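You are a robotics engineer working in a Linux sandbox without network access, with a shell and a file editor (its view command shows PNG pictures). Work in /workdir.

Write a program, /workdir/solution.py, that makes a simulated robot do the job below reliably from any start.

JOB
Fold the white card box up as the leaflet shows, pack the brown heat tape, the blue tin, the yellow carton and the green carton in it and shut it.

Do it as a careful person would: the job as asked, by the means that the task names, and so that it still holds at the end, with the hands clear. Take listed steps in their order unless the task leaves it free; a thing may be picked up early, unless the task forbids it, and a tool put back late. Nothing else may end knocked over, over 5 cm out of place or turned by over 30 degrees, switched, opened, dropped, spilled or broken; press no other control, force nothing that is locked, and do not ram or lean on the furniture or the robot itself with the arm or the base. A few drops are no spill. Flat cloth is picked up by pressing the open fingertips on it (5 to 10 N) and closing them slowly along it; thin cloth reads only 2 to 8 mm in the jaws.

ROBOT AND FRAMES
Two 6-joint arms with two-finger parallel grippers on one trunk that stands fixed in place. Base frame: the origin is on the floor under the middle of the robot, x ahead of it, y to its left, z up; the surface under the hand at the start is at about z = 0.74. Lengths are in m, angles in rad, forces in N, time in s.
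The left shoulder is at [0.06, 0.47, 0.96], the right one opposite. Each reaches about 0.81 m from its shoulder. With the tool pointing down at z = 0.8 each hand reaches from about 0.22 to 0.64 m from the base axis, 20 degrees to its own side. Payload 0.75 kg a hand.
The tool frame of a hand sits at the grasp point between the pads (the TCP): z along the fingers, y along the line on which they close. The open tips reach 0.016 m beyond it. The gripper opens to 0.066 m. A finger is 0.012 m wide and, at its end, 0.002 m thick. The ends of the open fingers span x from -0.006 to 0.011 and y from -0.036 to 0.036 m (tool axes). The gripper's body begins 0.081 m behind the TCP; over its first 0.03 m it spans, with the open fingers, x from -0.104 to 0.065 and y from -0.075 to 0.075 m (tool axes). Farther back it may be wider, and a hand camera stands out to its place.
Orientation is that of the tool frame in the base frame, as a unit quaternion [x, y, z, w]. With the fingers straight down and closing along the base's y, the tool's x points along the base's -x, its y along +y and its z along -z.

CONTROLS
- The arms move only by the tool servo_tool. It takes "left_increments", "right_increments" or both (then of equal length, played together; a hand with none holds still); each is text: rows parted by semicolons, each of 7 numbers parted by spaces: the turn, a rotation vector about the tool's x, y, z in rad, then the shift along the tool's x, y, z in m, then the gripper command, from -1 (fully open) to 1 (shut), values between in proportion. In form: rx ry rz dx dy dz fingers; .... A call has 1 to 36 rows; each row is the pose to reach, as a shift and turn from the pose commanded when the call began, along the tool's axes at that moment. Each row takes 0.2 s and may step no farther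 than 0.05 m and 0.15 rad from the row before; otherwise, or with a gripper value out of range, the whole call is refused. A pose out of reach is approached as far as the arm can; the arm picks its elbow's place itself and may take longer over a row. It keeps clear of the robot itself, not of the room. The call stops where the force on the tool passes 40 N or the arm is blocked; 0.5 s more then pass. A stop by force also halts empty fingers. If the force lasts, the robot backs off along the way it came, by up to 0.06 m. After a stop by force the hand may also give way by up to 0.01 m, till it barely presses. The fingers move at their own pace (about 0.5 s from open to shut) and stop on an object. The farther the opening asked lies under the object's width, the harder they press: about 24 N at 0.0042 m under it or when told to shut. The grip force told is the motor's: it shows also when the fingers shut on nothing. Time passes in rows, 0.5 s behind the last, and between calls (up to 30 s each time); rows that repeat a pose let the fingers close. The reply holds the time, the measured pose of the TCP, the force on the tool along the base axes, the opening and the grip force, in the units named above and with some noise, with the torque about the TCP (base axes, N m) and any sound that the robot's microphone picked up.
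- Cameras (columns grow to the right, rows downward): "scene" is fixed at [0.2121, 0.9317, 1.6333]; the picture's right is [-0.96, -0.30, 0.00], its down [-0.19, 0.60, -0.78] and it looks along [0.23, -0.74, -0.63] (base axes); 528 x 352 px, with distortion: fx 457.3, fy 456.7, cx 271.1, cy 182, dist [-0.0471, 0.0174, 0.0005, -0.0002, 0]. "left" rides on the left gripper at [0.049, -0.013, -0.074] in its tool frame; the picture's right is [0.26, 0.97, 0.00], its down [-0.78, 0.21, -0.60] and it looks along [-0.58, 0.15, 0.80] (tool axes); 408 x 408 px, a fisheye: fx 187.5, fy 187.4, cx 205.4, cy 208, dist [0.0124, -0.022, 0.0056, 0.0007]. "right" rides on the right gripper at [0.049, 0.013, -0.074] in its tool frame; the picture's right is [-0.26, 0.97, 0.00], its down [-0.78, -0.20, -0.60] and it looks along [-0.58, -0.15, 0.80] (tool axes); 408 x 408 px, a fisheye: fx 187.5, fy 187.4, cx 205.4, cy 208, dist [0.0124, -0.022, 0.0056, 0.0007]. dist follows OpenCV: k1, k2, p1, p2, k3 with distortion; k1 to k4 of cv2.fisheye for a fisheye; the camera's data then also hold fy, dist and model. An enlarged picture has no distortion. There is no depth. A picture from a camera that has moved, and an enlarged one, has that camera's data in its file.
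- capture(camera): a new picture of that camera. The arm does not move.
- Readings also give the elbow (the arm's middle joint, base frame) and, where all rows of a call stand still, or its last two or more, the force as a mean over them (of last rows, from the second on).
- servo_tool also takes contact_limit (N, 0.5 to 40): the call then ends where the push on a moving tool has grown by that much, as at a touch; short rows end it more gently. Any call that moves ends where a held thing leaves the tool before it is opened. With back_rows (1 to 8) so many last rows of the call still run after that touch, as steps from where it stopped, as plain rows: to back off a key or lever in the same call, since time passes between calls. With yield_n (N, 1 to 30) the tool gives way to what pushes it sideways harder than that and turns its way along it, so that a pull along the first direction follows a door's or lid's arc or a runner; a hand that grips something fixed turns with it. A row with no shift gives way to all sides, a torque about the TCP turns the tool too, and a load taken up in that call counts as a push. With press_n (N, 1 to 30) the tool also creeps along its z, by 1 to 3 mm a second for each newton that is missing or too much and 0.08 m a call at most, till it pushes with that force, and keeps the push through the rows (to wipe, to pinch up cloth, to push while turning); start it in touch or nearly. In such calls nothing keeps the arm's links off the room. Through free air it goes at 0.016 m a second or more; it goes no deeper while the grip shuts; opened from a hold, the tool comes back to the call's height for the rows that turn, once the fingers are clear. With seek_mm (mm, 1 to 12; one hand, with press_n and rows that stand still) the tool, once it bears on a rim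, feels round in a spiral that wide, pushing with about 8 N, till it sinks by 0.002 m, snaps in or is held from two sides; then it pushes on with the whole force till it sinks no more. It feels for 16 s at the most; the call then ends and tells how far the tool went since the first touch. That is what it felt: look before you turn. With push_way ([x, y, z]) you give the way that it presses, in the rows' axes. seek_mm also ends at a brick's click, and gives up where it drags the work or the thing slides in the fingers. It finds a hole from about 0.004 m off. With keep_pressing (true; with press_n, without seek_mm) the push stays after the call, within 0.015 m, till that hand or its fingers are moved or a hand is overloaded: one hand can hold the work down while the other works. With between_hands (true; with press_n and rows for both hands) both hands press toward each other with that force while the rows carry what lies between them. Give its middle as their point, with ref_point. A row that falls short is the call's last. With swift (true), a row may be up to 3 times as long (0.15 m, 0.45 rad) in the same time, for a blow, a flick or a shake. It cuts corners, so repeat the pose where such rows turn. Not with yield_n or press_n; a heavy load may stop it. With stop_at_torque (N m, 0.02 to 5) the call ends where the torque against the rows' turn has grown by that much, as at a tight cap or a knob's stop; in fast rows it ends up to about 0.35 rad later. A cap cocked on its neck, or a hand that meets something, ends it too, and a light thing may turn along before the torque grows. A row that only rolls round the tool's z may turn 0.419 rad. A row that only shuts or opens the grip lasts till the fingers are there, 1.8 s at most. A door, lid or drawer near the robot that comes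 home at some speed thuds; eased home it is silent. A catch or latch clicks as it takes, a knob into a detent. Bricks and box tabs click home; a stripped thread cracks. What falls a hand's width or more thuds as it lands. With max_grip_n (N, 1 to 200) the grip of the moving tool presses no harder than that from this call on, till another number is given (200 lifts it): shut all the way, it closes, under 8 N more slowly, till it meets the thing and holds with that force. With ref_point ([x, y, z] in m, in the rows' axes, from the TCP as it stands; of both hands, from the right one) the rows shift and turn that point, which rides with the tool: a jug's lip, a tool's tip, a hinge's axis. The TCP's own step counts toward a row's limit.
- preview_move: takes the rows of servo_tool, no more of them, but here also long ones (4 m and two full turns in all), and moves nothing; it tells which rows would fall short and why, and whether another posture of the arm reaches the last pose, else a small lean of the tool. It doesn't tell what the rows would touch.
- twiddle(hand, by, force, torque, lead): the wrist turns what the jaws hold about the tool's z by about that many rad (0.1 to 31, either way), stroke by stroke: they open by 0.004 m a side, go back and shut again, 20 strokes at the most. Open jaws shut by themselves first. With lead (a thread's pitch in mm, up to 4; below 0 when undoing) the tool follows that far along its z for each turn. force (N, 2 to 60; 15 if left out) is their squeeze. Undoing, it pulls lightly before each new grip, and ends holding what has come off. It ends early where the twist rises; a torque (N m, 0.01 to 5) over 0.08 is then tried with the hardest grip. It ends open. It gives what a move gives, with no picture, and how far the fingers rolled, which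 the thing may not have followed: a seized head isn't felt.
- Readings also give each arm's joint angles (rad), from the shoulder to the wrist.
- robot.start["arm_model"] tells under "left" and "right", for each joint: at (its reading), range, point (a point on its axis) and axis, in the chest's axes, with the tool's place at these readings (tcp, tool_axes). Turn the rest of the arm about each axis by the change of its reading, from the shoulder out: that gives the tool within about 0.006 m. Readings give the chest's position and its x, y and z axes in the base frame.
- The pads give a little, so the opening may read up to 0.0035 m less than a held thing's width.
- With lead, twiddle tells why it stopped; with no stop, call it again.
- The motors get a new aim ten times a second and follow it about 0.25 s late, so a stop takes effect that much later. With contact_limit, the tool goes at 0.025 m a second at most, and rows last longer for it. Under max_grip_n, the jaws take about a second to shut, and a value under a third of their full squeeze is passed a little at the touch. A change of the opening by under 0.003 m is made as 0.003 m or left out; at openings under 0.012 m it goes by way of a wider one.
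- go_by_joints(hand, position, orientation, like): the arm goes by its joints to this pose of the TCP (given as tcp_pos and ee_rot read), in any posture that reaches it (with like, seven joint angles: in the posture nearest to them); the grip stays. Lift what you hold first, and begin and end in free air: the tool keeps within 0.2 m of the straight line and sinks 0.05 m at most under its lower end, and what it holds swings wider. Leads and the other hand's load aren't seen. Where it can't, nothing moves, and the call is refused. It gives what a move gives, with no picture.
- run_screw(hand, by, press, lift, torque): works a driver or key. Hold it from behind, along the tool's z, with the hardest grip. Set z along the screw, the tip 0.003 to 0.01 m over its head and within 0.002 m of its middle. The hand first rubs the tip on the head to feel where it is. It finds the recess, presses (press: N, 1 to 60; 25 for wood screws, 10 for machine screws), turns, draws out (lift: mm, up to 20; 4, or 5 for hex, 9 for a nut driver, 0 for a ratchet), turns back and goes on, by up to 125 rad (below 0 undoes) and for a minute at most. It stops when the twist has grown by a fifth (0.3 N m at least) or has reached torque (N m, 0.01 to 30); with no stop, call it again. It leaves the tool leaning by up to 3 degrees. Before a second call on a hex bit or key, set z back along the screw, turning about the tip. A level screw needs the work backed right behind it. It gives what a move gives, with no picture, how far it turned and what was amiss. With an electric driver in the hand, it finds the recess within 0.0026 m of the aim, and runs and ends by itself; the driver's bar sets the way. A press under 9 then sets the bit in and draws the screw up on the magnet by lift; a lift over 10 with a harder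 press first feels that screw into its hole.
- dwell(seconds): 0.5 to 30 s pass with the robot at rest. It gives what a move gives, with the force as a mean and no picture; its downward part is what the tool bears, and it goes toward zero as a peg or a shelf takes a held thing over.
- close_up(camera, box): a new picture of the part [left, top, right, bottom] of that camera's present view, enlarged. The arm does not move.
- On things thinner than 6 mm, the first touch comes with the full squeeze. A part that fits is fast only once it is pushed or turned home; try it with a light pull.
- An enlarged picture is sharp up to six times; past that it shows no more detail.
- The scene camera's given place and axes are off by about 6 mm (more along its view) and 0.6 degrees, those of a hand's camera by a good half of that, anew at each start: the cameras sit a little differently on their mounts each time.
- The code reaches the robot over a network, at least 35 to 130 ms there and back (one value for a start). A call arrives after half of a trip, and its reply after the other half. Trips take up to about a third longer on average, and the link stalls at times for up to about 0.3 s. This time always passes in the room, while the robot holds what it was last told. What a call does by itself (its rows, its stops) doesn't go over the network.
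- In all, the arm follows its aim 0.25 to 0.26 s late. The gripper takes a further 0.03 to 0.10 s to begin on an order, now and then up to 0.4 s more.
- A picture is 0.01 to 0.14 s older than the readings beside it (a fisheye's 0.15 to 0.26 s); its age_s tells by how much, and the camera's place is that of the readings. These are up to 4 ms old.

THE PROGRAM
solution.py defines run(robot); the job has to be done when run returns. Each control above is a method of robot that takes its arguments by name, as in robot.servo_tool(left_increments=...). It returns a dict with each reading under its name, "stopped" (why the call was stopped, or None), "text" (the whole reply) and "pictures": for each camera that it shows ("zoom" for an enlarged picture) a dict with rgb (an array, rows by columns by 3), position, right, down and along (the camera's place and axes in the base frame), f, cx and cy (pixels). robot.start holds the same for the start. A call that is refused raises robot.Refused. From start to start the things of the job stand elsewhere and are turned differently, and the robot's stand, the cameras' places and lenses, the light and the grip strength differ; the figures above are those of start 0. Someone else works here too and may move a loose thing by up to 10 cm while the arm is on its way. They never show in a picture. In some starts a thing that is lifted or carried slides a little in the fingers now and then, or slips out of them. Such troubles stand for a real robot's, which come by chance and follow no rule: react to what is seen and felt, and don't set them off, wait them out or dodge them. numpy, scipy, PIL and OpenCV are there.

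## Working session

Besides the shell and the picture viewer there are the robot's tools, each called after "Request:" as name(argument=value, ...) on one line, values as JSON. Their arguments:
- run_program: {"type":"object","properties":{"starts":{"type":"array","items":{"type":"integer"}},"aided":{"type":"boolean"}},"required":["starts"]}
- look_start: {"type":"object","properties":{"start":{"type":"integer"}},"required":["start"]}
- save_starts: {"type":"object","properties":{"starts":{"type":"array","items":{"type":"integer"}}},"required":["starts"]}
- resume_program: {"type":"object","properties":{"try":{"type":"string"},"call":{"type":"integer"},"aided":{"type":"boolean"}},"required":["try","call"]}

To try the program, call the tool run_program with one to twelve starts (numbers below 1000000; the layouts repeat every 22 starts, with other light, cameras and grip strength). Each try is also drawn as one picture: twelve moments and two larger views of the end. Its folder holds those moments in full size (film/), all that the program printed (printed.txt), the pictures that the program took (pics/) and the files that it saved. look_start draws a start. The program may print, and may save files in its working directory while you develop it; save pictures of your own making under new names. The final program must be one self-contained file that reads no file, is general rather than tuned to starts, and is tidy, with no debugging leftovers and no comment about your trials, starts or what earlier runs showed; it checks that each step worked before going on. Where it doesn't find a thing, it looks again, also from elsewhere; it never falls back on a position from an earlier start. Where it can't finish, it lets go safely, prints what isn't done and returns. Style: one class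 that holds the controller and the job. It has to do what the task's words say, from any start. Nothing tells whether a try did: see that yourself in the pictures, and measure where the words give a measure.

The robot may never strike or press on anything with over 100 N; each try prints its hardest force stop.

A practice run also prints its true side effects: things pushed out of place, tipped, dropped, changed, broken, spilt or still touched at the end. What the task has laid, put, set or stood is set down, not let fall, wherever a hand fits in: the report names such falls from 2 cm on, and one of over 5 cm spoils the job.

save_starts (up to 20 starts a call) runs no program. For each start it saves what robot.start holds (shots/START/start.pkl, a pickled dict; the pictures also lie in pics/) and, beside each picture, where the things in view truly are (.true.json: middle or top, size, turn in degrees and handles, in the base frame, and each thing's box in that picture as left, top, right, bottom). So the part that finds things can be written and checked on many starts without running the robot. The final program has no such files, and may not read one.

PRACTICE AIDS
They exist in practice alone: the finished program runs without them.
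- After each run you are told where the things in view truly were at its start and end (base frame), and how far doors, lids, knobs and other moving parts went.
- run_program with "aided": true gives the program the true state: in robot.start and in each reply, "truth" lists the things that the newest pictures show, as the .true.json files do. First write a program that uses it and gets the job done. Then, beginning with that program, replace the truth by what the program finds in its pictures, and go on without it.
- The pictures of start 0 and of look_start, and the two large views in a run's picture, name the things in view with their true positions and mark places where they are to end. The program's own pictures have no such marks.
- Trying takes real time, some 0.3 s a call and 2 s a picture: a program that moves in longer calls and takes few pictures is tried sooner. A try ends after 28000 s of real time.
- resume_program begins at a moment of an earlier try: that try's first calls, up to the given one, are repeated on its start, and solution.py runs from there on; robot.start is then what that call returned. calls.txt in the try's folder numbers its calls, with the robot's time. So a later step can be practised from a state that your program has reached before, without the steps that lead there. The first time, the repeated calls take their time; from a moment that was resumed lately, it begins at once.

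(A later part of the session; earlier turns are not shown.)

```bash
cd /workdir && sed -n 1,420p src/c_job.py
```

```text
    # ------------------------------------------------------------ getting about

    def planned(self, hand):
        return self.true_tool(hand, self.plan[hand])[0]

    def at(self, tip, R):
        """Tool pose with the middle of the fingertips at a point; both given in the box's frame."""
        return self.box() @ pose(R, np.asarray(tip, float) - R @ TIP)

    def leaning(self, hand, lean):
        """Tool axes for a hand that leans to its own side, with its camera on that side."""
        return axes((0, -SIDE[hand] * np.sin(lean * DEG), -np.cos(lean * DEG)), SIDE[hand] * Y)

    def reach(self, hand, target, opening, hold=0):
        """Go through free air to a pose, by way of a height that clears the box."""
        top = max(apply(frame, np.c_[o, 0 * o[:, 0]])[:, 2].max() for frame, o in zip(self.frames(), PANELS.outline))
        start, end = (shift(max(max(top + 0.03, TABLE_Z + 0.07) - apply(T, TIP)[2], 0) * Z) @ T for T in (self.planned(hand), target))
        self.travel(hand, [(start, self.asked[hand]), (end, opening), (target, opening)], hold)

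    def let_go(self, hand):
        """Take the push and the squeeze off a hand and lift it."""
        opening = max(self.opening[hand] + 5 * MM * (self.reply[hand + '_grip_force'] > 3), self.asked[hand])
        start = self.planned(hand)
        eased = [(start, opening, self.push[hand] * t) for t in (0.6, 0.3, 0)]
        self.move(speed=0.1, **{hand: eased + [shift(50 * MM * Z) @ start]})

    def stand_by(self, hand):
        spot = pose(self.leaning(hand, 0), (0.38, 0.04 + SIDE[hand] * 0.37, TABLE_Z + 0.15))
        if self.push[hand].any():
            self.let_go(hand)
        if np.abs(gap(self.planned(hand), spot)).max() > 0.03:
            self.reach(hand, spot, self.asked[hand])

    def overlook(self, hand, ahead=0.0):
        """Bring a hand's camera high over the table, turned forward by this angle."""
        self.stand_by(OTHER[hand])
        R = turn(-Y * ahead * DEG) @ turn(-X * SIDE[hand] * 12 * DEG) @ axes(-Z, -X)
        self.reach(hand, pose(R, (0.41 + 0.003 * ahead, 0.04 + SIDE[hand] * 0.07, TABLE_Z + 0.22)), JAW_MAX, hold=3)

    def hold_down(self, hand, u, v, lean, opening, force):
        """Press the box to the table with the open fingertips, unless the hand does so already."""
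        if self.push[hand].any():
            return
        R = self.leaning(hand, lean)
        height = CARD / 2 - ((finger_corners(1, opening)[:4] - TIP) @ R[2]).min()
        self.reach(hand, self.at((u, v, height + 60 * MM), R), opening, hold=2)
        self.look(hand)
        on = self.at((u, v, height), R)
        self.move(speed=0.08, **{hand: shift(5 * MM * Z) @ on})
        self.move(speed=0.02, hold=1, **{hand: [on, (on, opening, -force * Z)]})

    # ------------------------------------------------------------ trying till it has worked

    def until(self, what, done, step, creases=(), tries=4):
        """Repeat a step, which is told the number of the attempt, till it is seen to have worked."""
        for attempt in range(tries):
            if done():
                return
            try:
                step(attempt)
            except Setback as setback:
                print(f'{what}: {setback}')
                self.recover(creases)
        if not done():
            raise Trouble(f'{what} did not work')

    def withdraw(self):
        self.carrying = False
        for hand in HANDS:
            if apply(self.tool(hand), TIP)[2] < TABLE_Z + 0.13:
                self.let_go(hand)
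        for hand in HANDS:
            self.stand_by(hand)

    def recover(self, creases):
        """Take the hands away, see anew how the box lies, and put it back in its place."""
        self.withdraw()
        for name in creases:
            self.expect(name, self.fold(name), 25)
        self.find_box()
        if self.place is not None:
            self.slide_box(self.place, 15 * MM)

    def find_box(self):
        for hand, ahead in (('left', 0), ('right', 0), ('left', 15), ('right', -15)):
            try:
                self.overlook(hand, ahead)
                self.look(hand, 0.1)
                return self.stand_by(hand)
            except Setback:
                continue
        raise Trouble('the box cannot be found')

    def calibrate(self, hand):
        """Learn a hand's errors from pictures of the flat blank and of its own fingertips."""
        side = SIDE[hand]
        self.overlook(hand)
        self.learn_white(self.look(hand, 0.1))
        centre = np.array([0.35, 0.03 + side * 0.06, TABLE_Z + 0.095])
        for yaw, tilt, offset in ((0, (0, 0), 0), (-1.4, (-0.5, -0.5), (0.06, 0, -0.02)), (0.6, (-0.5, 0.4), (-0.03, 0, -0.02))):
            R = turn((side * tilt[0], tilt[1], 0)) @ turn(Z * side * yaw) @ axes(-Z, -X)
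            self.move(speed=0.2, hold=3, **{hand: pose(R, centre + offset)})
            if yaw == 0:
                self.fit_fingers(hand, make_view(self.robot.close_up(camera=hand, box=[110, 110, 310, 310])['pictures']['zoom']))
            self.look(hand, 0)

    def get_bearings(self):
        for hand in HANDS:
            for attempt in range(4):
                known = self.x.copy(), self.cov.copy()
                try:
                    self.calibrate(hand)
                    break
                except Setback:
                    self.x, self.cov = known
            else:
                raise Trouble('the blank cannot be found')
        try:
            self.overlook('left')
            self.look('left', 0)
        except Setback:
            self.find_box()

    # ------------------------------------------------------------ sliding the box

    def slide_box(self, place, within=7 * MM):
        """Slide the box under the fingertips of both hands to a working place."""
        spots = {'left': (0, 0.01, CARD / 2), 'right': (0.025, -0.145, CARD / 2)}

        def there():
            off = gap(self.box(), place)
            return np.linalg.norm(off[:2]) < within and abs(off[5]) < 6 * within

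        def touch(hand, box, up=0.0, force=0.0):
            R = self.leaning(hand, 25)
            return pose(R, apply(box, spots[hand]) + (up + 2 * MM) * Z - R @ TIP), 4 * MM, -force * Z

        def drag(attempt):
            for hand in HANDS:
                self.reach(hand, *touch(hand, self.box(), 60 * MM)[:2], hold=2)
            self.look('left')
            start, force = self.box(), 6 + attempt
            self.move(speed=0.08, **{h: touch(h, start, 5 * MM) for h in HANDS})
            self.move(speed=0.02, hold=1, **{h: [touch(h, start), touch(h, start, 0, force)] for h in HANDS})
            steps = 1 + int(max(np.linalg.norm(gap(touch(h, start)[0], touch(h, place)[0])) for h in HANDS) / (8 * MM))
            path = [blend(start, place, t) for t in np.linspace(0, 1, steps + 1)[1:]]
            self.move(speed=0.1, hold=2, **{h: [touch(h, box, 0, force) for box in path] for h in HANDS})
            self.note('dragged', 'left'); self.note('dragged', 'right')
            self.x[SLOT['box'][[0, 1, 5]]] = *place[:2, 3], rotvec(place)[2]
            self.move(speed=0.12, hold=3, **{h: [touch(h, place, 0, force * t) for t in np.linspace(1, -0.2, 7)]
                                             + [(touch(h, place, 120 * MM)[0], JAW_MAX)] for h in HANDS})
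            self.look('left', 10 * MM)

        self.place = None
        self.until('sliding the box', there, drag, tries=5)
        self.place = place
        for hand in HANDS:
            self.stand_by(hand)

    # ------------------------------------------------------------ working at a crease

    def crease(self, name, along=0.0, towards=Y, lean=0.0):
        """A frame on a panel's crease: x leads out over the flat panel, z is the inner side of the panel it hangs on.

        The hand's camera is to be on the side of the box's direction `towards`, and the hand leans that way."""
        i = PANELS.index[name]
        way = PANELS.way[i]
        frame = self.frames()[PANELS.parent[i]] @ pose(np.c_[way, np.cross(Z, way), Z], PANELS.pivot[i])
        facing = np.sign(frame[:3, 1] @ self.box()[:3, :3] @ towards)
        return SimpleNamespace(frame=frame @ shift(facing * along * Y), outer=facing, inner=-facing,
                               upright=axes((0, -facing * np.sin(lean * DEG), -np.cos(lean * DEG)), facing * Y))

    def footed(self, crease, roll, opening, finger, out, height):
        """Tool pose rolled over the crease, with one fingertip this far out from it and this high."""
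        R = turn(-Y * roll * DEG) @ crease.upright
        place = out * X - R @ (TIP + finger * opening / 2 * Y)
        place[2] = height - (finger_corners(finger, opening)[:4] @ R[2]).min()
        return crease.frame @ pose(R, place)

    def lever_up(self, hand, name, width, start, high, **how):
        """One stroke: a finger pins the card inside the crease, the other grips the panel's rim and rolls it up."""
        inset, low, squeeze, press = 9 * MM, -3.3, 16, -16 * Z

        def rim(roll, angle):
            corner = turn(-Y * angle * DEG) @ (width, 0, -CARD / 2) - (-inset, 0, CARD / 2)
            across, _, up = turn(Y * roll * DEG) @ corner
            return across - 0.095 * max(up, 0), up

        def stroke(roll):
            angles = np.arange(roll, roll + 90)
            opening = rim(roll, angles[np.argmin([abs(rim(roll, a)[1] - rim(low, start)[1]) for a in angles])])[0]
            return self.footed(crease, roll, opening - MM, crease.inner, -inset, CARD / 2), opening - 8 * MM, press

        crease, opening, wide = self.crease(name, **how), rim(low, start)[0], width + inset + 8 * MM
        outside = opening - inset
        above = self.footed(crease, -7, opening, crease.outer, outside + 4 * MM, 25 * MM)
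        if np.linalg.norm(gap(self.planned(hand), above)[:3]) > 30 * MM:
            self.reach(hand, above, opening, hold=2)
            self.look(hand)
            crease = self.crease(name, **how)
        self.move(speed=0.06, **{hand: [(self.footed(crease, -7, opening, crease.outer, outside + 4 * MM, h * MM), opening) for h in (22, 12)]})
        self.move(speed=0.02, hold=1, **{hand: [
            self.footed(crease, -7, opening, crease.outer, outside + 4 * MM, -CARD / 2),
            self.footed(crease, -6, opening, crease.outer, outside - MM, -CARD / 2),
            (self.footed(crease, low, opening, crease.inner, -inset - MM, CARD / 2), opening, press)]})
        self.play({hand: [(self.plan[hand], opening - 8 * MM, press)]}, hold=3, max_grip_n=squeeze)
        self.note('squeezed', hand, opening)
        self.move(speed=0.07, grip=squeeze, **{hand: [stroke(roll) for roll in np.linspace(0, high, 8)]})
        self.note('top', hand, stroke(high)[1] + 8 * MM)
        self.play({hand: [(self.plan[hand], self.opening[hand] + 2 * MM, press * t) for t in (1, 0.6, 0.3, 0)]})
        self.move(speed=0.1, hold=2, **{hand: [
            (self.footed(crease, high - 5, wide, crease.inner, -inset - 2 * MM, 4 * MM), wide),
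            self.footed(crease, 0, wide, crease.inner, -inset - 2 * MM, 25 * MM)]})

    def lift_rim(self, hand, names, width, high, **how):
        """Lever a flat panel (the last of these creases) till its rim stays far enough off the table to be caught."""
        def slope():
            return sum(self.fold(name) for name in names)

        def stroke(attempt):
            self.lever_up(hand, names[0], width, max(slope(), 0), high, **how)
            self.expect(names[-1], 10, 7)
            self.look(hand)

        self.until(f'lifting the {names[-1]} panel', lambda: slope() > 8, stroke, names[-1:], tries=10)

    def swing(self, hand, name, links, shapes, rest, torque, opening, hold, dwell=0, **how):
        """Carry a raised rim round with the pad of the outer finger, through these angles of its creases and back."""
        roll, depth = -10, 8 * MM

        def stop(angles, back=0.0, effort=1.0):
            headings = np.cumsum(angles) * DEG
            ways = np.c_[np.cos(headings), 0 * headings, np.sin(headings)]
            normal = np.cross(ways[-1], Y)
            rim = links @ ways - normal * CARD / 2
            slant = max(headings[-1], (84.4 + roll) * DEG)
            dip = min(depth, (rim[2] + CARD / 2 - 0.5 * MM) / np.sin(slant))
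            out, _, height = rim - dip * np.array([np.cos(slant), 0, np.sin(slant)])
            bent = np.clip((angles[0] - shapes[0][0]) / (shapes[-1][0] - shapes[0][0]), 0, 1)
            force = normal * torque * np.sqrt(bent) / (np.sum(links) - depth) - ways[-1] * np.interp(headings[-1] / DEG, (35, 70), (3, 0))
            return self.footed(crease, roll, opening, crease.outer, out + back, height), opening, effort * crease.frame[:3, :3] @ force

        crease = self.crease(name, **how)
        self.reach(hand, shift(30 * MM * Z) @ stop(shapes[0], 6 * MM, 0)[0], opening)
        self.hold_down(OTHER[hand], **hold)
        crease = self.crease(name, **how)
        self.move(speed=0.08, **{hand: stop(shapes[0], 6 * MM, 0)})
        self.move(speed=0.04, hold=2, braced=True, **{hand: [stop(shapes[0], 0, 0)] + [stop(angles) for angles in shapes]})
        if dwell:
            self.settle(hand, within=1.5 * MM)
            self.take(self.robot.dwell(seconds=dwell))
            self.trim[hand] *= 0
        self.note('swung', hand); self.peek(hand, 'over')
        clear = stop(rest, 9 * MM, 0)[0]
        back = [stop(angles, 0, 0.3) for angles in np.linspace(shapes[-1], rest, 5)]
        self.move(speed=0.06, hold=2, braced=True, **{hand: back + [clear, shift(30 * MM * Z) @ clear]})

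    def fold_over(self, hand, name, width, angle, least, lever, **how):
        """Fold a panel that lies on the table so far over that it springs back no farther than to the least angle."""
        def step(attempt):
            self.lift_rim(hand, [name], width, **lever)
            shapes = np.linspace(self.fold(name), min(angle + 4 * attempt, 177), 13)[:, None]
            self.swing(hand, name, np.array([width]), shapes, [least], **how)
            self.expect(name, least + 4, 7)
            self.look(hand)

        self.until(f'folding the {name} panel', lambda: self.fold(name) > least, step, [name])
        self.stand_by(OTHER[hand])

    def fold_sides(self):
        for name, u, lever_lean, lean in (('side-', 15 * MM, 5, 14), ('side+', -15 * MM, 14, 22)):
            self.fold_over('left', name, 37 * MM, 149, 86.5, dict(high=33, along=0.04, lean=lever_lean),
                           hold=dict(u=u, v=-0.045, lean=36, opening=0.05, force=17),
                           torque=0.17, opening=0.05, dwell=5, along=0.045, lean=lean)
            for end in ('front', 'back'):
                self.expect(f'{end} ear{name[-1]}', -12, 8)
            self.look('left')

    def crease_lid(self):
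        """Crease the wings square and the flap less than square: its spring is what holds the lid shut."""
        for name, u, lean in (('wing-', 0.01, 8), ('wing+', 0, 18)):
            self.fold_over('right', name, 29.3 * MM, 176, 86, dict(high=36, towards=-Y, along=0.025, lean=8),
                           hold=dict(u=u, v=-0.12, lean=30, opening=0.06, force=20),
                           torque=0.19, opening=0.035, dwell=1, towards=-Y, along=0.025, lean=lean)
        self.fold_over('right', 'flap', 29.3 * MM, 130, 60, dict(high=36, towards=-X),
                       hold=dict(u=0, v=-0.095, lean=28, opening=0.03, force=20), torque=0.13, opening=0.028, towards=-X)

    # ------------------------------------------------------------ pushing at a panel that stands free

    def frames_with(self, **angles):
        folds = self.x[SLOT['folds']].copy()
        for name, angle in angles.items():
            folds[PANELS.index[name]] = angle * DEG
        return dict(zip(PANELS.names, panel_frames(self.box(), folds)))

    def against(self, frame, name, point, R, opening=0.0, finger=0):
        """Tool pose with a fingertip (0: both) at a point of a panel, backed off till it just touches the outer face."""
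        tool = pose(R, apply(frame, (*point, 0)) - R @ (TIP + finger * opening / 2 * Y))
        points = apply(inv(frame) @ tool, finger_points(opening, (finger,) if finger else (1, -1)))
        depth = points[covers(PANELS.index[name], points, MM), 2].max() + CARD / 2
        return shift(-depth * frame[:3, 2]) @ tool

    def fold_ear(self, hand, name, angle):
        i, lean, opening, rest = PANELS.index[name], 18, 28 * MM, 90
        side = np.sign(PANELS.pivot[i, 0])
        finger = side * np.sign(self.leaning(hand, lean)[0, 1])

        def stop(a, back=0.0, force=0.0, up=0.0):
            frame = self.frames_with(**{name: a})[name]
            point = (side * (SIDE_U + np.interp(a, (0, 90), (8, 15)) * MM), PANELS.way[i, 1] * (EAR_V + 34 * MM))
            R = self.box()[:3, :3] @ turn(Y * side * np.interp(a, (0, 120), (5, 0)) * DEG) @ self.leaning(hand, lean)
            place = self.against(frame, name, point, R, opening, finger)
            return shift(frame[:3, :3] @ (side * up, 0, -back)) @ place, opening, force * frame[:3, 2]

        self.hold_down(OTHER[hand], 0, -SIDE[hand] * 0.092, lean=26, opening=0.06, force=14)
        self.reach(hand, stop(self.fold(name), 11 * MM, up=40 * MM)[0], opening, hold=2)
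        self.expect(name, self.fold(name), 5)
        self.look(hand, MM)
        start = self.fold(name)
        self.move(speed=0.06, hold=8, **{hand: [stop(start, 11 * MM, up=35 * MM), stop(start, 10 * MM)]
                                         + [stop(a, 0, 1.2) for a in np.linspace(start, angle, 14)]})
        self.peek(hand, 'over')
        self.move(speed=0.07, hold=2, **{hand: [stop(a) for a in np.linspace(angle, rest, 5)]
                                         + [stop(rest, 14 * MM), stop(rest, 14 * MM, up=40 * MM)]})
        self.expect(name, 84, 7)
        self.expect(PANELS.names[PANELS.parent[i]], self.fold(PANELS.names[PANELS.parent[i]]) - 2, 3)
        self.look(hand, MM)

    def square_side(self, name, lean, angle):
        """Nudge a side that has sagged outward back to upright."""
        R = self.box()[:3, :3] @ self.leaning('left', lean)
        point = (np.sign(PANELS.pivot[PANELS.index[name], 0]) * (SIDE_U + 26 * MM), 0.04)

        def stop(a, back=0.0, force=0.0):
            frame = self.frames_with(**{name: a})[name]
            return shift(-back * frame[:3, 2]) @ self.against(frame, name, point, R), 0, force * frame[:3, 2]

        self.hold_down('right', 0, -0.092, lean=26, opening=0.06, force=14)
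        start = self.fold(name)
        first = stop(start, 10 * MM)[0]
        self.reach('left', shift(25 * MM * Z) @ first, 0)
        self.move(speed=0.04, hold=10, left=[first] + [stop(a, 0, 2) for a in np.linspace(start, angle, 4)])
        self.move(speed=0.05, hold=2, left=[first, (shift(35 * MM * Z) @ first, 30 * MM)])
        self.expect(name, 89, 4)
        self.look('left', MM)

    def fold_ears(self):
        for hand, end in (('right', 'back'), ('left', 'front')):
            for h in HANDS:
                self.stand_by(h)
            for name in (end + ' ear+', end + ' ear-'):
                self.until(f'folding the {name}', lambda: self.fold(name) > 72,
                           lambda attempt: self.fold_ear(hand, name, 160 + 4 * attempt), [name])
        for name, lean in (('side-', 10), ('side+', 18)):
            self.until(f'squaring the {name} panel', lambda: self.fold(name) > 86.5,
                       lambda attempt: self.square_side(name, lean, 95 + 4 * attempt), [name])
        self.stand_by('right')

    # ------------------------------------------------------------ the front wall

    def front_shape(self):
        return np.array([self.fold(name) for name in FRONT])

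    def raise_front(self, attempt):
        self.lift_rim('left', FRONT[1:], 41.8 * MM, 36, towards=-X)
        rest = (45, 3, 23)
        self.swing('left', 'front', np.array([38.1, 6.7, 35.1]) * MM, np.linspace(self.front_shape(), (89, 11, 38), 14), rest,
                   torque=0.16, opening=0.04, hold=FRONT_HOLD, towards=-X)
        for name, angle, spread in zip(FRONT, rest, (7, 3, 6)):
            self.expect(name, angle, spread)
        self.look('left', MM)

    def astride(self, shape, lean, opening=None, back=0.0, force=0.0, reach=27 * MM):
        """The left hand over the front wall: one fingertip on the inner wall, the other this far off the outer one."""
        crease = self.crease('front', towards=-X)
        frames = self.frames_with(**dict(zip(FRONT, shape)))
        R = crease.frame[:3, :3] @ turn(Y * lean * DEG) @ crease.upright
        inner, front = frames['inner'], frames['front']
        place = shift(-back * inner[:3, 2]) @ self.against(inner, 'inner', (0, 0.1164 + reach), R, 0, crease.inner)
        across = crease.outer * R[:, 1]
        if opening is None:
            opening = (apply(inv(front) @ place, TIP)[2] + CARD / 2) / -(across @ front[:3, 2])
        return shift(across * opening / 2) @ place, opening, force * inner[:3, 2]

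    def roll_front(self, attempt):
        """Roll the front wall over the ears between the jaws, and work it till its tabs click into their slots."""
        def pinch(shape, lean, closer, down, reach):
            place, opening, _ = self.astride(shape, lean, reach=reach * MM)
            return place, opening - closer * MM, -down * Z

        self.hold_down('right', **FRONT_HOLD)
        start = self.front_shape()
        upright, over = np.maximum(start, (87, 14, 30)), np.maximum(start, (88, 62, 52))
        first = self.astride(start, 28, 0.048, 10 * MM)
        self.reach('left', shift(20 * MM * Z) @ first[0], first[1])
        self.move(speed=0.08, left=first)
        self.move(speed=0.05, hold=3, braced=True, left=[self.astride(a, 28, 0.048, 0, 2) for a in np.linspace(start, upright, 6)]
                  + [self.astride(a, 28, 0.048, 0, 5) for a in np.linspace(upright, over, 6)[1:]])
        self.peek('left', 'down')
        for stop in (((89, 65, 55), 28, 3, 4, 27), ((90, 75, 62), 20, 3, 4, 27), ((90, 90, 50), 8, 4, 1, 29),
                     ((90, 90, 60), -2, 4, 1, 29), ((90, 80, 80), 2, 4, 1, 29), ((90, 74, 96), 6, 4, 1, 29),
                     ((90, 72, 108), 8, 4, 1, 29), ((90, 90, 90), -3, 4, 5, 29)):
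            self.move(speed=0.03, hold=2, left=pinch(*stop))
            if stop[1] in (-2, 6, -3): self.note(stop[0], 'left'); self.peek('left', 'pinch')
        held = self.planned('left')
        for grip, lean, down in ((12, 0, 6), (6, 0, 8), (6, -4, 12), (4, 0, 12), (4, -4, 16), (10, 4, 12), (6, -8, 16)):
            if self.heard.count('click') < 2:
                rocked = about(apply(held, TIP), self.box()[:3, 0], -lean * DEG) @ held
                self.move(speed=0.03, hold=6, grip=grip, left=(rocked, 0, -down * Z))
                self.note((grip, lean, down), 'left'); self.peek('left', 'rock')
        self.move(speed=0.03, hold=2, left=(held, 24 * MM))
        self.move(speed=0.06, hold=2, left=shift(45 * MM * Z) @ held)
        for name, angle in zip(FRONT, (90, 83, 96)):
            self.expect(name, angle, 6 if self.heard.count('click') < 2 else 2)
        for side in '+-':
            self.expect('front ear' + side, 90, 2)
        self.look('left')

    def fold_front(self):
```

```bash
cd /workdir && sed -n 420,730p src/c_job.py
```

```text
    def fold_front(self):
        def locked():
            return self.heard.count('click') >= 2 and self.fold('front') > 84 and self.front_shape().sum() > 255

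        self.until('raising the front wall', lambda: self.fold('front') > 25, self.raise_front, FRONT)
        self.until('locking the front wall', locked, self.roll_front, FRONT)
        for hand in HANDS:
            self.stand_by(hand)

    # ------------------------------------------------------------ the back wall and the lid

    def raise_back(self, attempt):
        """Swing the lid and the back wall up by the near wing."""
        top, rest = 76, 45

        def pinch(back, opening=0.0, up=0.0):
            R = self.box()[:3, :3] @ self.leaning('right', np.interp(back, (0, top), (10, -18)))
            tip = apply(self.frames_with(back=back)['wing-'], (-0.0963, -0.16, 0)) + R[:, 2] * 6 * MM + up * Z
            return pose(R, tip - R @ TIP), opening

        start = self.fold('back')
        self.reach('right', *pinch(start, 0.03, 0.04))
        self.hold_down('left', 0.03, 0.02, lean=26, opening=0.04, force=14)
        self.move(speed=0.05, right=pinch(start, 0.03))
        self.move(speed=0.01, grip=8, hold=4, right=pinch(start, 0, MM))
        self.move(speed=0.05, grip=8, hold=25, right=[pinch(a) for a in np.linspace(start, top, 11)])
        self.note('lifted', 'right'); self.peek('right', 'lifted')
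        self.move(speed=0.06, grip=8, right=[pinch(a) for a in np.linspace(top, rest, 5)])
        free = pinch(rest)[0]
        self.move(speed=0.06, hold=2, right=[(free, 0.025), shift(self.box()[:3, :3] @ (0, 0.025, 0.03)) @ free])
        self.expect('back', 33, 7)
        self.expect('lid', 0, 3)
        self.look('right', MM)

    def bring_lid(self):
        """Push the back wall upright and the lid most of the way over, while the left hand keeps the box in place."""
        R = self.box()[:3, :3] @ self.leaning('right', 55)

        def under(back, lid):
            end = apply(self.frames_with(back=back, lid=lid)['lid'], (0, -0.244, -CARD / 2))
            return pose(R, end - R @ np.array([-8.2, 0, -4]) * MM), 0.04

        def behind(back, lid, along, force=0.0):
            frame = self.frames_with(back=back, lid=lid)['lid']
            return pose(R, apply(frame, (0, -0.1097 - along, -CARD / 2 - 4 * MM)) - R @ TIP), 0.04, force * frame[:3, 2]

        steady = self.leaning('left', 42)
        self.reach('left', self.at((0, 0.068, 0.075), steady), 0.05, hold=2)
        self.expect('back', self.fold('back'), 4)
        self.look('left')
        on = self.at((0, 0.068, 0.043), steady)
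        self.move(speed=0.03, hold=1, left=[on, (on, 0.05, self.box()[:3, :3] @ (0, -2, -12))])
        back = self.fold('back')
        first = under(back - 6, 0)
        self.reach('right', shift(self.box()[:3, :3] @ (0, -0.02, 0.005)) @ first[0], 0.04)
        self.move(speed=0.06, hold=2, right=[first, under(back, 0), under(back + 6, 4), under(back + 13, 9),
                                             behind(back + 20, 14, 0.113), behind(back + 26, 14, 0.08), behind(66, 12, 0.05, 1)])
        self.move(speed=0.05, hold=2, right=[behind(*a, 0.048, 2) for a in ((78, 16), (88, 32), (90, 45), (90, 58), (90, 72))])
        self.expect('back', 88, 2)
        self.expect('lid', 66, 6)
        for side in '+-':
            self.expect('back ear' + side, 90, 2)
        self.move(speed=0.03, hold=1, left=[(shift(MM * Y) @ on, 0.05), self.at((0, 0.095, 0.065), steady)])

    def roof(self, lid, flap, wider=0.0, up=0.0):
        """The left hand astride the lid's end: one fingertip on the lid, the other on the flap."""
        frames = self.frames_with(back=89, lid=lid, flap=flap)
        on_lid, on_flap = apply(frames['lid'], (0, -0.2266, -CARD / 2)), apply(frames['flap'], (0, -0.2616, -CARD / 2))
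        x = -self.box()[:3, 0]
        z = np.cross(x, unit(on_flap - on_lid))
        R = axes(-np.sign(z[2]) * z, x)
        return pose(R, (on_lid + on_flap) / 2 - up * R[:, 2] - R @ TIP), np.linalg.norm(on_flap - on_lid) + wider

    def tuck_flap(self):
        """With the right hand behind the back wall, the left bends the flap in past the front wall and presses the lid home."""
        forward_ = self.box()[:3, 1]

        def backstop(off, height, force=0.0):
            return self.at((0, -0.0765 - off, height), self.leaning('right', 48)), 0.05, force * forward_

        def bend(lid, flap, force, down=0.0):
            return *self.roof(lid, flap), -force * forward_ - down * Z

        flap = self.fold('flap')
        self.reach('left', *self.roof(self.fold('lid'), flap, 0.02, 0.04), hold=2)
        self.look('left')
        lid = self.fold('lid') + 4
        self.move(speed=0.03, hold=2, left=[self.roof(lid - 4, flap, 0.014, 0.025), self.roof(lid, flap, 0.014)])
        away = shift(8 * MM * (Z - forward_)) @ self.planned('right')
        self.move(speed=0.05, hold=1, right=[away, backstop(0.012, 0.052), backstop(0.012, 0.03), backstop(0, 0.03)])
        self.peek('left', 'behind')
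        self.move(speed=0.012, hold=3, left=[bend(70, flap, 0), bend(72, 108, 1.8)], right=[backstop(0, 0.03), backstop(0, 0.03, 1.8)])
        self.peek('left', 'bent')
        self.move(speed=0.02, hold=3, left=[bend(79, 108, 1.8), bend(85, 108, 1.8, 2)])
        self.peek('left', 'low')
        level = axes(-Z, -X)
        self.move(speed=0.02, hold=3, left=[bend(85, 108, 0, 1), (self.at((0, 0.057, 0.05), turn(-X * 8 * DEG) @ level), 0.03, -2 * Z),
                                            self.at((0, 0.054, 0.046), level), (self.at((0, 0.054, 0.0395), level), 0.03, -10 * Z)])
        self.note('pressed', 'left'); self.peek('left', 'pressed')
        self.move(speed=0.05, right=(shift(0.02 * Z - 0.03 * forward_) @ self.planned('right'), 0.05))

    def shut_lid(self, attempt):
        self.bring_lid()
        self.tuck_flap()
        self.let_go('left')
        for name, spread in (('back', 4), ('lid', 6), ('flap', 2), ('wing+', 2), ('wing-', 2)):
            self.expect(name, 90, spread)
        self.overlook('left')
        self.look('left')

    # ------------------------------------------------------------ the things to pack

    def find_items(self, wanted):
        """Look over the table, from one place after another, till these things have been seen."""
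        best = {item.name: 0.0 for item in wanted}
        for hand, ahead in (('left', 22), ('right', 22), ('left', 0), ('right', 0), ('left', -15), ('right', 35)):
            self.overlook(hand, ahead)
            view = self.picture(hand)
            for item in wanted:
                place, fill = self.see_item(view, item, np.array([0.48, 0.05, TABLE_Z]), 0.36)
                self.tell(item, place, fill)
                if fill > best[item.name]:
                    item.pose, best[item.name] = self.resting(place), fill
            if min(best.values()) > 0.6:
                break
        missing = [name for name, fill in best.items() if fill < 0.4]
        if missing:
            raise Trouble(f'the {missing[0]} cannot be found')

    def resting(self, place):
        """A thing's pose with its foot on the box's floor or on the table, whichever is under it."""
        inside = covers(0, apply(inv(self.box()), place[None, :3, 3]))[0]
        return shift((TABLE_Z + inside * CARD - place[2, 3]) * Z) @ place

    def grasp(self, place, heading, lean, roll=0.0):
        """Tool pose that holds a thing at this place, leaning towards the heading, where the hand's camera is."""
        R = turn(Z * heading) @ turn(Y * lean * DEG) @ turn(X * roll * DEG) @ axes(-Z, X)
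        height = (4 + 5 * np.sin(lean * DEG) + 20 * np.sin(abs(roll) * DEG)) * MM
        return pose(R, place[:3, 3] + height * Z - R @ TIP)

    def room(self, hand, tool, opening, item):
        """How much room a hand has in this pose among the box, the other things and the stands behind them."""
        if np.linalg.norm(apply(tool, -0.2 * Z) - self.arm[hand].point[1]) > 0.593:
            return -np.inf
        fingers, body = apply(tool, finger_points(opening)), apply(tool, HAND_BODY)
        frames, others = self.frames(), [other for other in self.items if other is not item]
        behind = max(other.pose[0, 3] for other in self.items) + 0.04
        return min(distance_to_box(frames, fingers[fingers[:, 2] > TABLE_Z + 0.012]), distance_to_box(frames, body) - 6 * MM,
                   body[:, 2].min() - TABLE_Z - 0.02, behind - (body[:, 0] - 0.55 * (body[:, 2] - TABLE_Z)).max(),
                   *(distance_to_item(other, fingers) for other in others))

    def plan_move(self, item, goal):
        """The hand, the grasp and the pose of setting down that leave most room and tilt the thing least."""
        options, leans = [], range(0, 43, 6)
        for hand in HANDS:
            home = np.arctan2(*(self.arm[hand].point[1] - item.pose[:3, 3])[1::-1])
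            headings = home + np.arange(-6, 7) * 15 * DEG if item.round else rotvec(item.pose)[2] + np.array([0, np.pi])
            for heading in (h for h in headings if abs(wrap(h - home)) < 110 * DEG):
                turned = heading if goal.keep_turn else rotvec(self.box())[2] + SIDE[hand] * np.pi / 2
                ends = {lean: self.room(hand, self.grasp(goal.pose, turned, lean), item.width + 6 * MM, item) for lean in leans}
                for lean, roll in ((a, b) for a in leans for b in ((0,) if item.round else (0, -9, 9))):
                    room = self.room(hand, self.grasp(item.pose, heading, lean, roll), item.width + 14 * MM, item)
                    for end, end_room in ends.items():
                        cost = abs(lean - 15) + 2 * abs(end - lean) + 4 * abs(roll) + 8 * abs(wrap(heading - turned))
                        cost += 12 * (np.maximum(5 - np.array([room, end_room]) / MM, 0)).sum()
                        if min(room, end_room) > -MM and abs(end - lean) < 25:
                            options.append(SimpleNamespace(cost=cost, hand=hand, heading=heading, lean=lean, roll=roll, turned=turned, end=end))
        if not options:
            raise Setback(f'there is no room to take the {item.name}')
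        return min(options, key=lambda option: option.cost)

    def pick(self, item, goal):
        """Take a thing, after a close look has shown that it still lies there; gives the plan that was followed."""
        plan, opening = self.plan_move(item, goal), item.width + 14 * MM
        self.note_plan(item, plan)
        hand = plan.hand
        self.stand_by(OTHER[hand])
        self.reach(hand, shift(45 * MM * Z) @ self.grasp(item.pose, plan.heading, plan.lean, plan.roll), opening, hold=3)
        place, fill = self.see_item(self.picture(hand), item, item.pose[:3, 3], 0.04)
        self.tell(item, place, fill)
        turned = 0 if item.round else wrap(2 * (rotvec(place)[2] - plan.heading)) / 2
        if fill < 0.4 or np.linalg.norm(gap(place, item.pose)[:3]) > 12 * MM or abs(turned) > 12 * DEG:
            raise Setback('it is not where it was')
        item.pose, plan.heading = place, plan.heading + turned
        grasp = self.grasp(place, plan.heading, plan.lean, plan.roll)
        self.move(speed=0.06, hold=1, **{hand: shift(20 * MM * Z) @ grasp})
        self.settle(hand, within=1.5 * MM)
        self.move(speed=0.04, hold=1, **{hand: grasp})
        self.note('at', hand)
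        self.play({hand: [(self.plan[hand], 0, np.zeros(3))]}, hold=6, max_grip_n=ITEM_GRIP)
        self.note('gripped', hand, item.width)
        self.check_hold(hand, item)
        self.carrying = True
        return plan

    def check_hold(self, hand, item):
        if not -6 * MM < self.opening[hand] - item.width < 5 * MM:
            raise Setback('it is not in the fingers')

    def move_item(self, item, goal):
        """Carry a thing just over the height of the box's walls, and set it down."""
        plan = self.pick(item, goal)
        hand, up = plan.hand, shift((TABLE_Z + CARRY - item.pose[2, 3]) * Z)
        over = shift((TABLE_Z + CARRY - goal.pose[2, 3]) * Z) @ goal.pose
        path = [up @ self.planned(hand), self.grasp(over, plan.turned, plan.lean, plan.roll)]
        if self.route(hand, [(path[1], 0, np.zeros(3))], 1) is None:
            path[1] = self.grasp(over, plan.turned, plan.end, plan.roll)
        u, v, _ = apply(inv(self.box()), item.pose[:3, 3])
        if u > 0.1 and v < -0.03 and not goal.keep_turn:
            path.insert(1, shift(self.box()[:3, 0] * 0.1) @ path[1])
        self.move(speed=0.1, hold=3, grip=ITEM_GRIP, **{hand: path})
        self.check_hold(hand, item)
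        wanted = inv(self.box()) @ goal.pose
        view = self.picture(hand) if goal.keep_turn else self.look(hand)
        tips = apply(self.tool(hand), TIP)
        held, fill = self.see_item(view, item, tips - (apply(path[-1], TIP) - over[:3, 3]), 0.015)
        self.tell(item, held, fill)
        place = goal.pose if goal.keep_turn else self.box() @ wanted
        if fill > 0.4:
            place = shift(np.clip((tips - held[:3, 3]) * (1, 1, 0), -12 * MM, 12 * MM)) @ place
        down = self.grasp(place, plan.turned, plan.end)
        self.move(speed=0.05, hold=1, grip=ITEM_GRIP, **{hand: [shift(40 * MM * Z) @ down, shift(22 * MM * Z) @ down]})
        self.settle(hand, within=1.5 * MM)
        self.move(speed=0.03, hold=2, grip=ITEM_GRIP, **{hand: [down, (down, 0, -2 * Z)]})
        self.note('down', hand)
        self.carrying = False
        self.move(speed=0.03, hold=3, **{hand: (down, item.width + 6 * MM)})
        self.move(speed=0.08, hold=3, **{hand: [shift(45 * MM * Z) @ down, (shift(60 * MM * Z) @ down, JAW_MAX)]})
        item.pose, fill = self.see_item(self.picture(hand), item, place[:3, 3], 0.03)
        self.tell(item, item.pose, fill)
        if fill < 0.4:
            raise Setback('it is not where it was set down')

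    def bring(self, what, item, done, choose):
        """Move a thing to the goal that is chosen for it, finding it anew if it gets lost on the way."""
        def step(attempt):
            try:
                self.move_item(item, choose(item))
            except Setback as setback:
                print(f'{what}: {setback}')
                self.withdraw()
                self.find_box()
                self.find_items(self.items)

        self.until(what, lambda: done(item), step, tries=6)

    def clear_way(self, places):
        """Set aside the things that lie where the blank or the fingers will be at these working places."""
        poses = [blend(a, b, t) for a, b in zip([self.box()] + places, places) for t in np.linspace(0.2, 1, 5)]
        swept = np.concatenate([apply(box, RIMS.at) for box in poses] + [apply(box, FINGER_SPOTS) for box in places])

        def clear(item, place=None, by=3 * MM):
            return distance_to_item(item, swept, place) > by

        def aside(item):
            farthest = max(0.55, *(other.pose[0, 3] for other in self.items))
            steps = sorted(((x, y, 0) for x in np.arange(0, 0.13, 0.008) for y in np.arange(-0.12, 0.121, 0.01)), key=np.linalg.norm)
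            for margin, step in ((m, s) for m in (25 * MM, 15 * MM, 5 * MM) for s in steps):
                place = shift(step) @ item.pose
                rim = np.concatenate([item_corners(item, place) * t + np.roll(item_corners(item, place), 1, 0) * (1 - t) for t in (0, 0.5)])
                if (place[0, 3] <= farthest and -0.16 < place[1, 3] < 0.3 and clear(item, place, 10 * MM)
                        and all(distance_to_item(other, rim) > margin for other in self.items if other is not item)):
                    return SimpleNamespace(pose=place, keep_turn=True)
            raise Trouble(f'there is no free place for the {item.name}')

        for item in self.items:
            self.bring(f'setting the {item.name} aside', item, clear, aside)

    def packed(self, item):
        u, v = np.abs(apply(inv(self.box()), item_corners(item, item.pose))[:, :2] - (0, -5 * MM)).max(0)
        return u < 70 * MM and v < 63 * MM

    def pack(self):
        def slot(item):
            return SimpleNamespace(pose=self.box() @ shift((*item.slot, CARD / 2)), keep_turn=False)

        self.find_items(self.items)
        for item in self.items:
            self.bring(f'packing the {item.name}', item, self.packed, slot)
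        for hand in HANDS:
            self.stand_by(hand)

    # ------------------------------------------------------------ the job

    def prepare_table(self):
        self.get_bearings()
        x = np.clip(self.box()[0, 3], 0.367, 0.397)
        self.places = [pose(turn(Z * -5 * DEG), (x, y, TABLE_Z + CARD / 2)) for y in (0.063, 0.105, 0.06)]
        self.find_items(self.items)
        self.clear_way(self.places)
        self.slide_box(self.places[0])

    def make_lid(self):
        self.slide_box(self.places[1])
        self.crease_lid()
        self.slide_box(self.places[2])
        self.until('raising the back wall', lambda: self.fold('back') > 22, self.raise_back, ['back', 'lid'])

    def shut(self):
        self.until('shutting the lid', lambda: self.fold('back') > 80 and self.fold('back') + self.fold('lid') > 174,
                   self.shut_lid, ['back', 'lid'], tries=3)

    def steps(self):
        return [('making room', self.prepare_table), ('folding the sides', self.fold_sides), ('folding the ears', self.fold_ears),
                ('folding the front wall', self.fold_front), ('folding the back wall and the lid', self.make_lid),
                ('packing', self.pack), ('shutting the box', self.shut)]
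```

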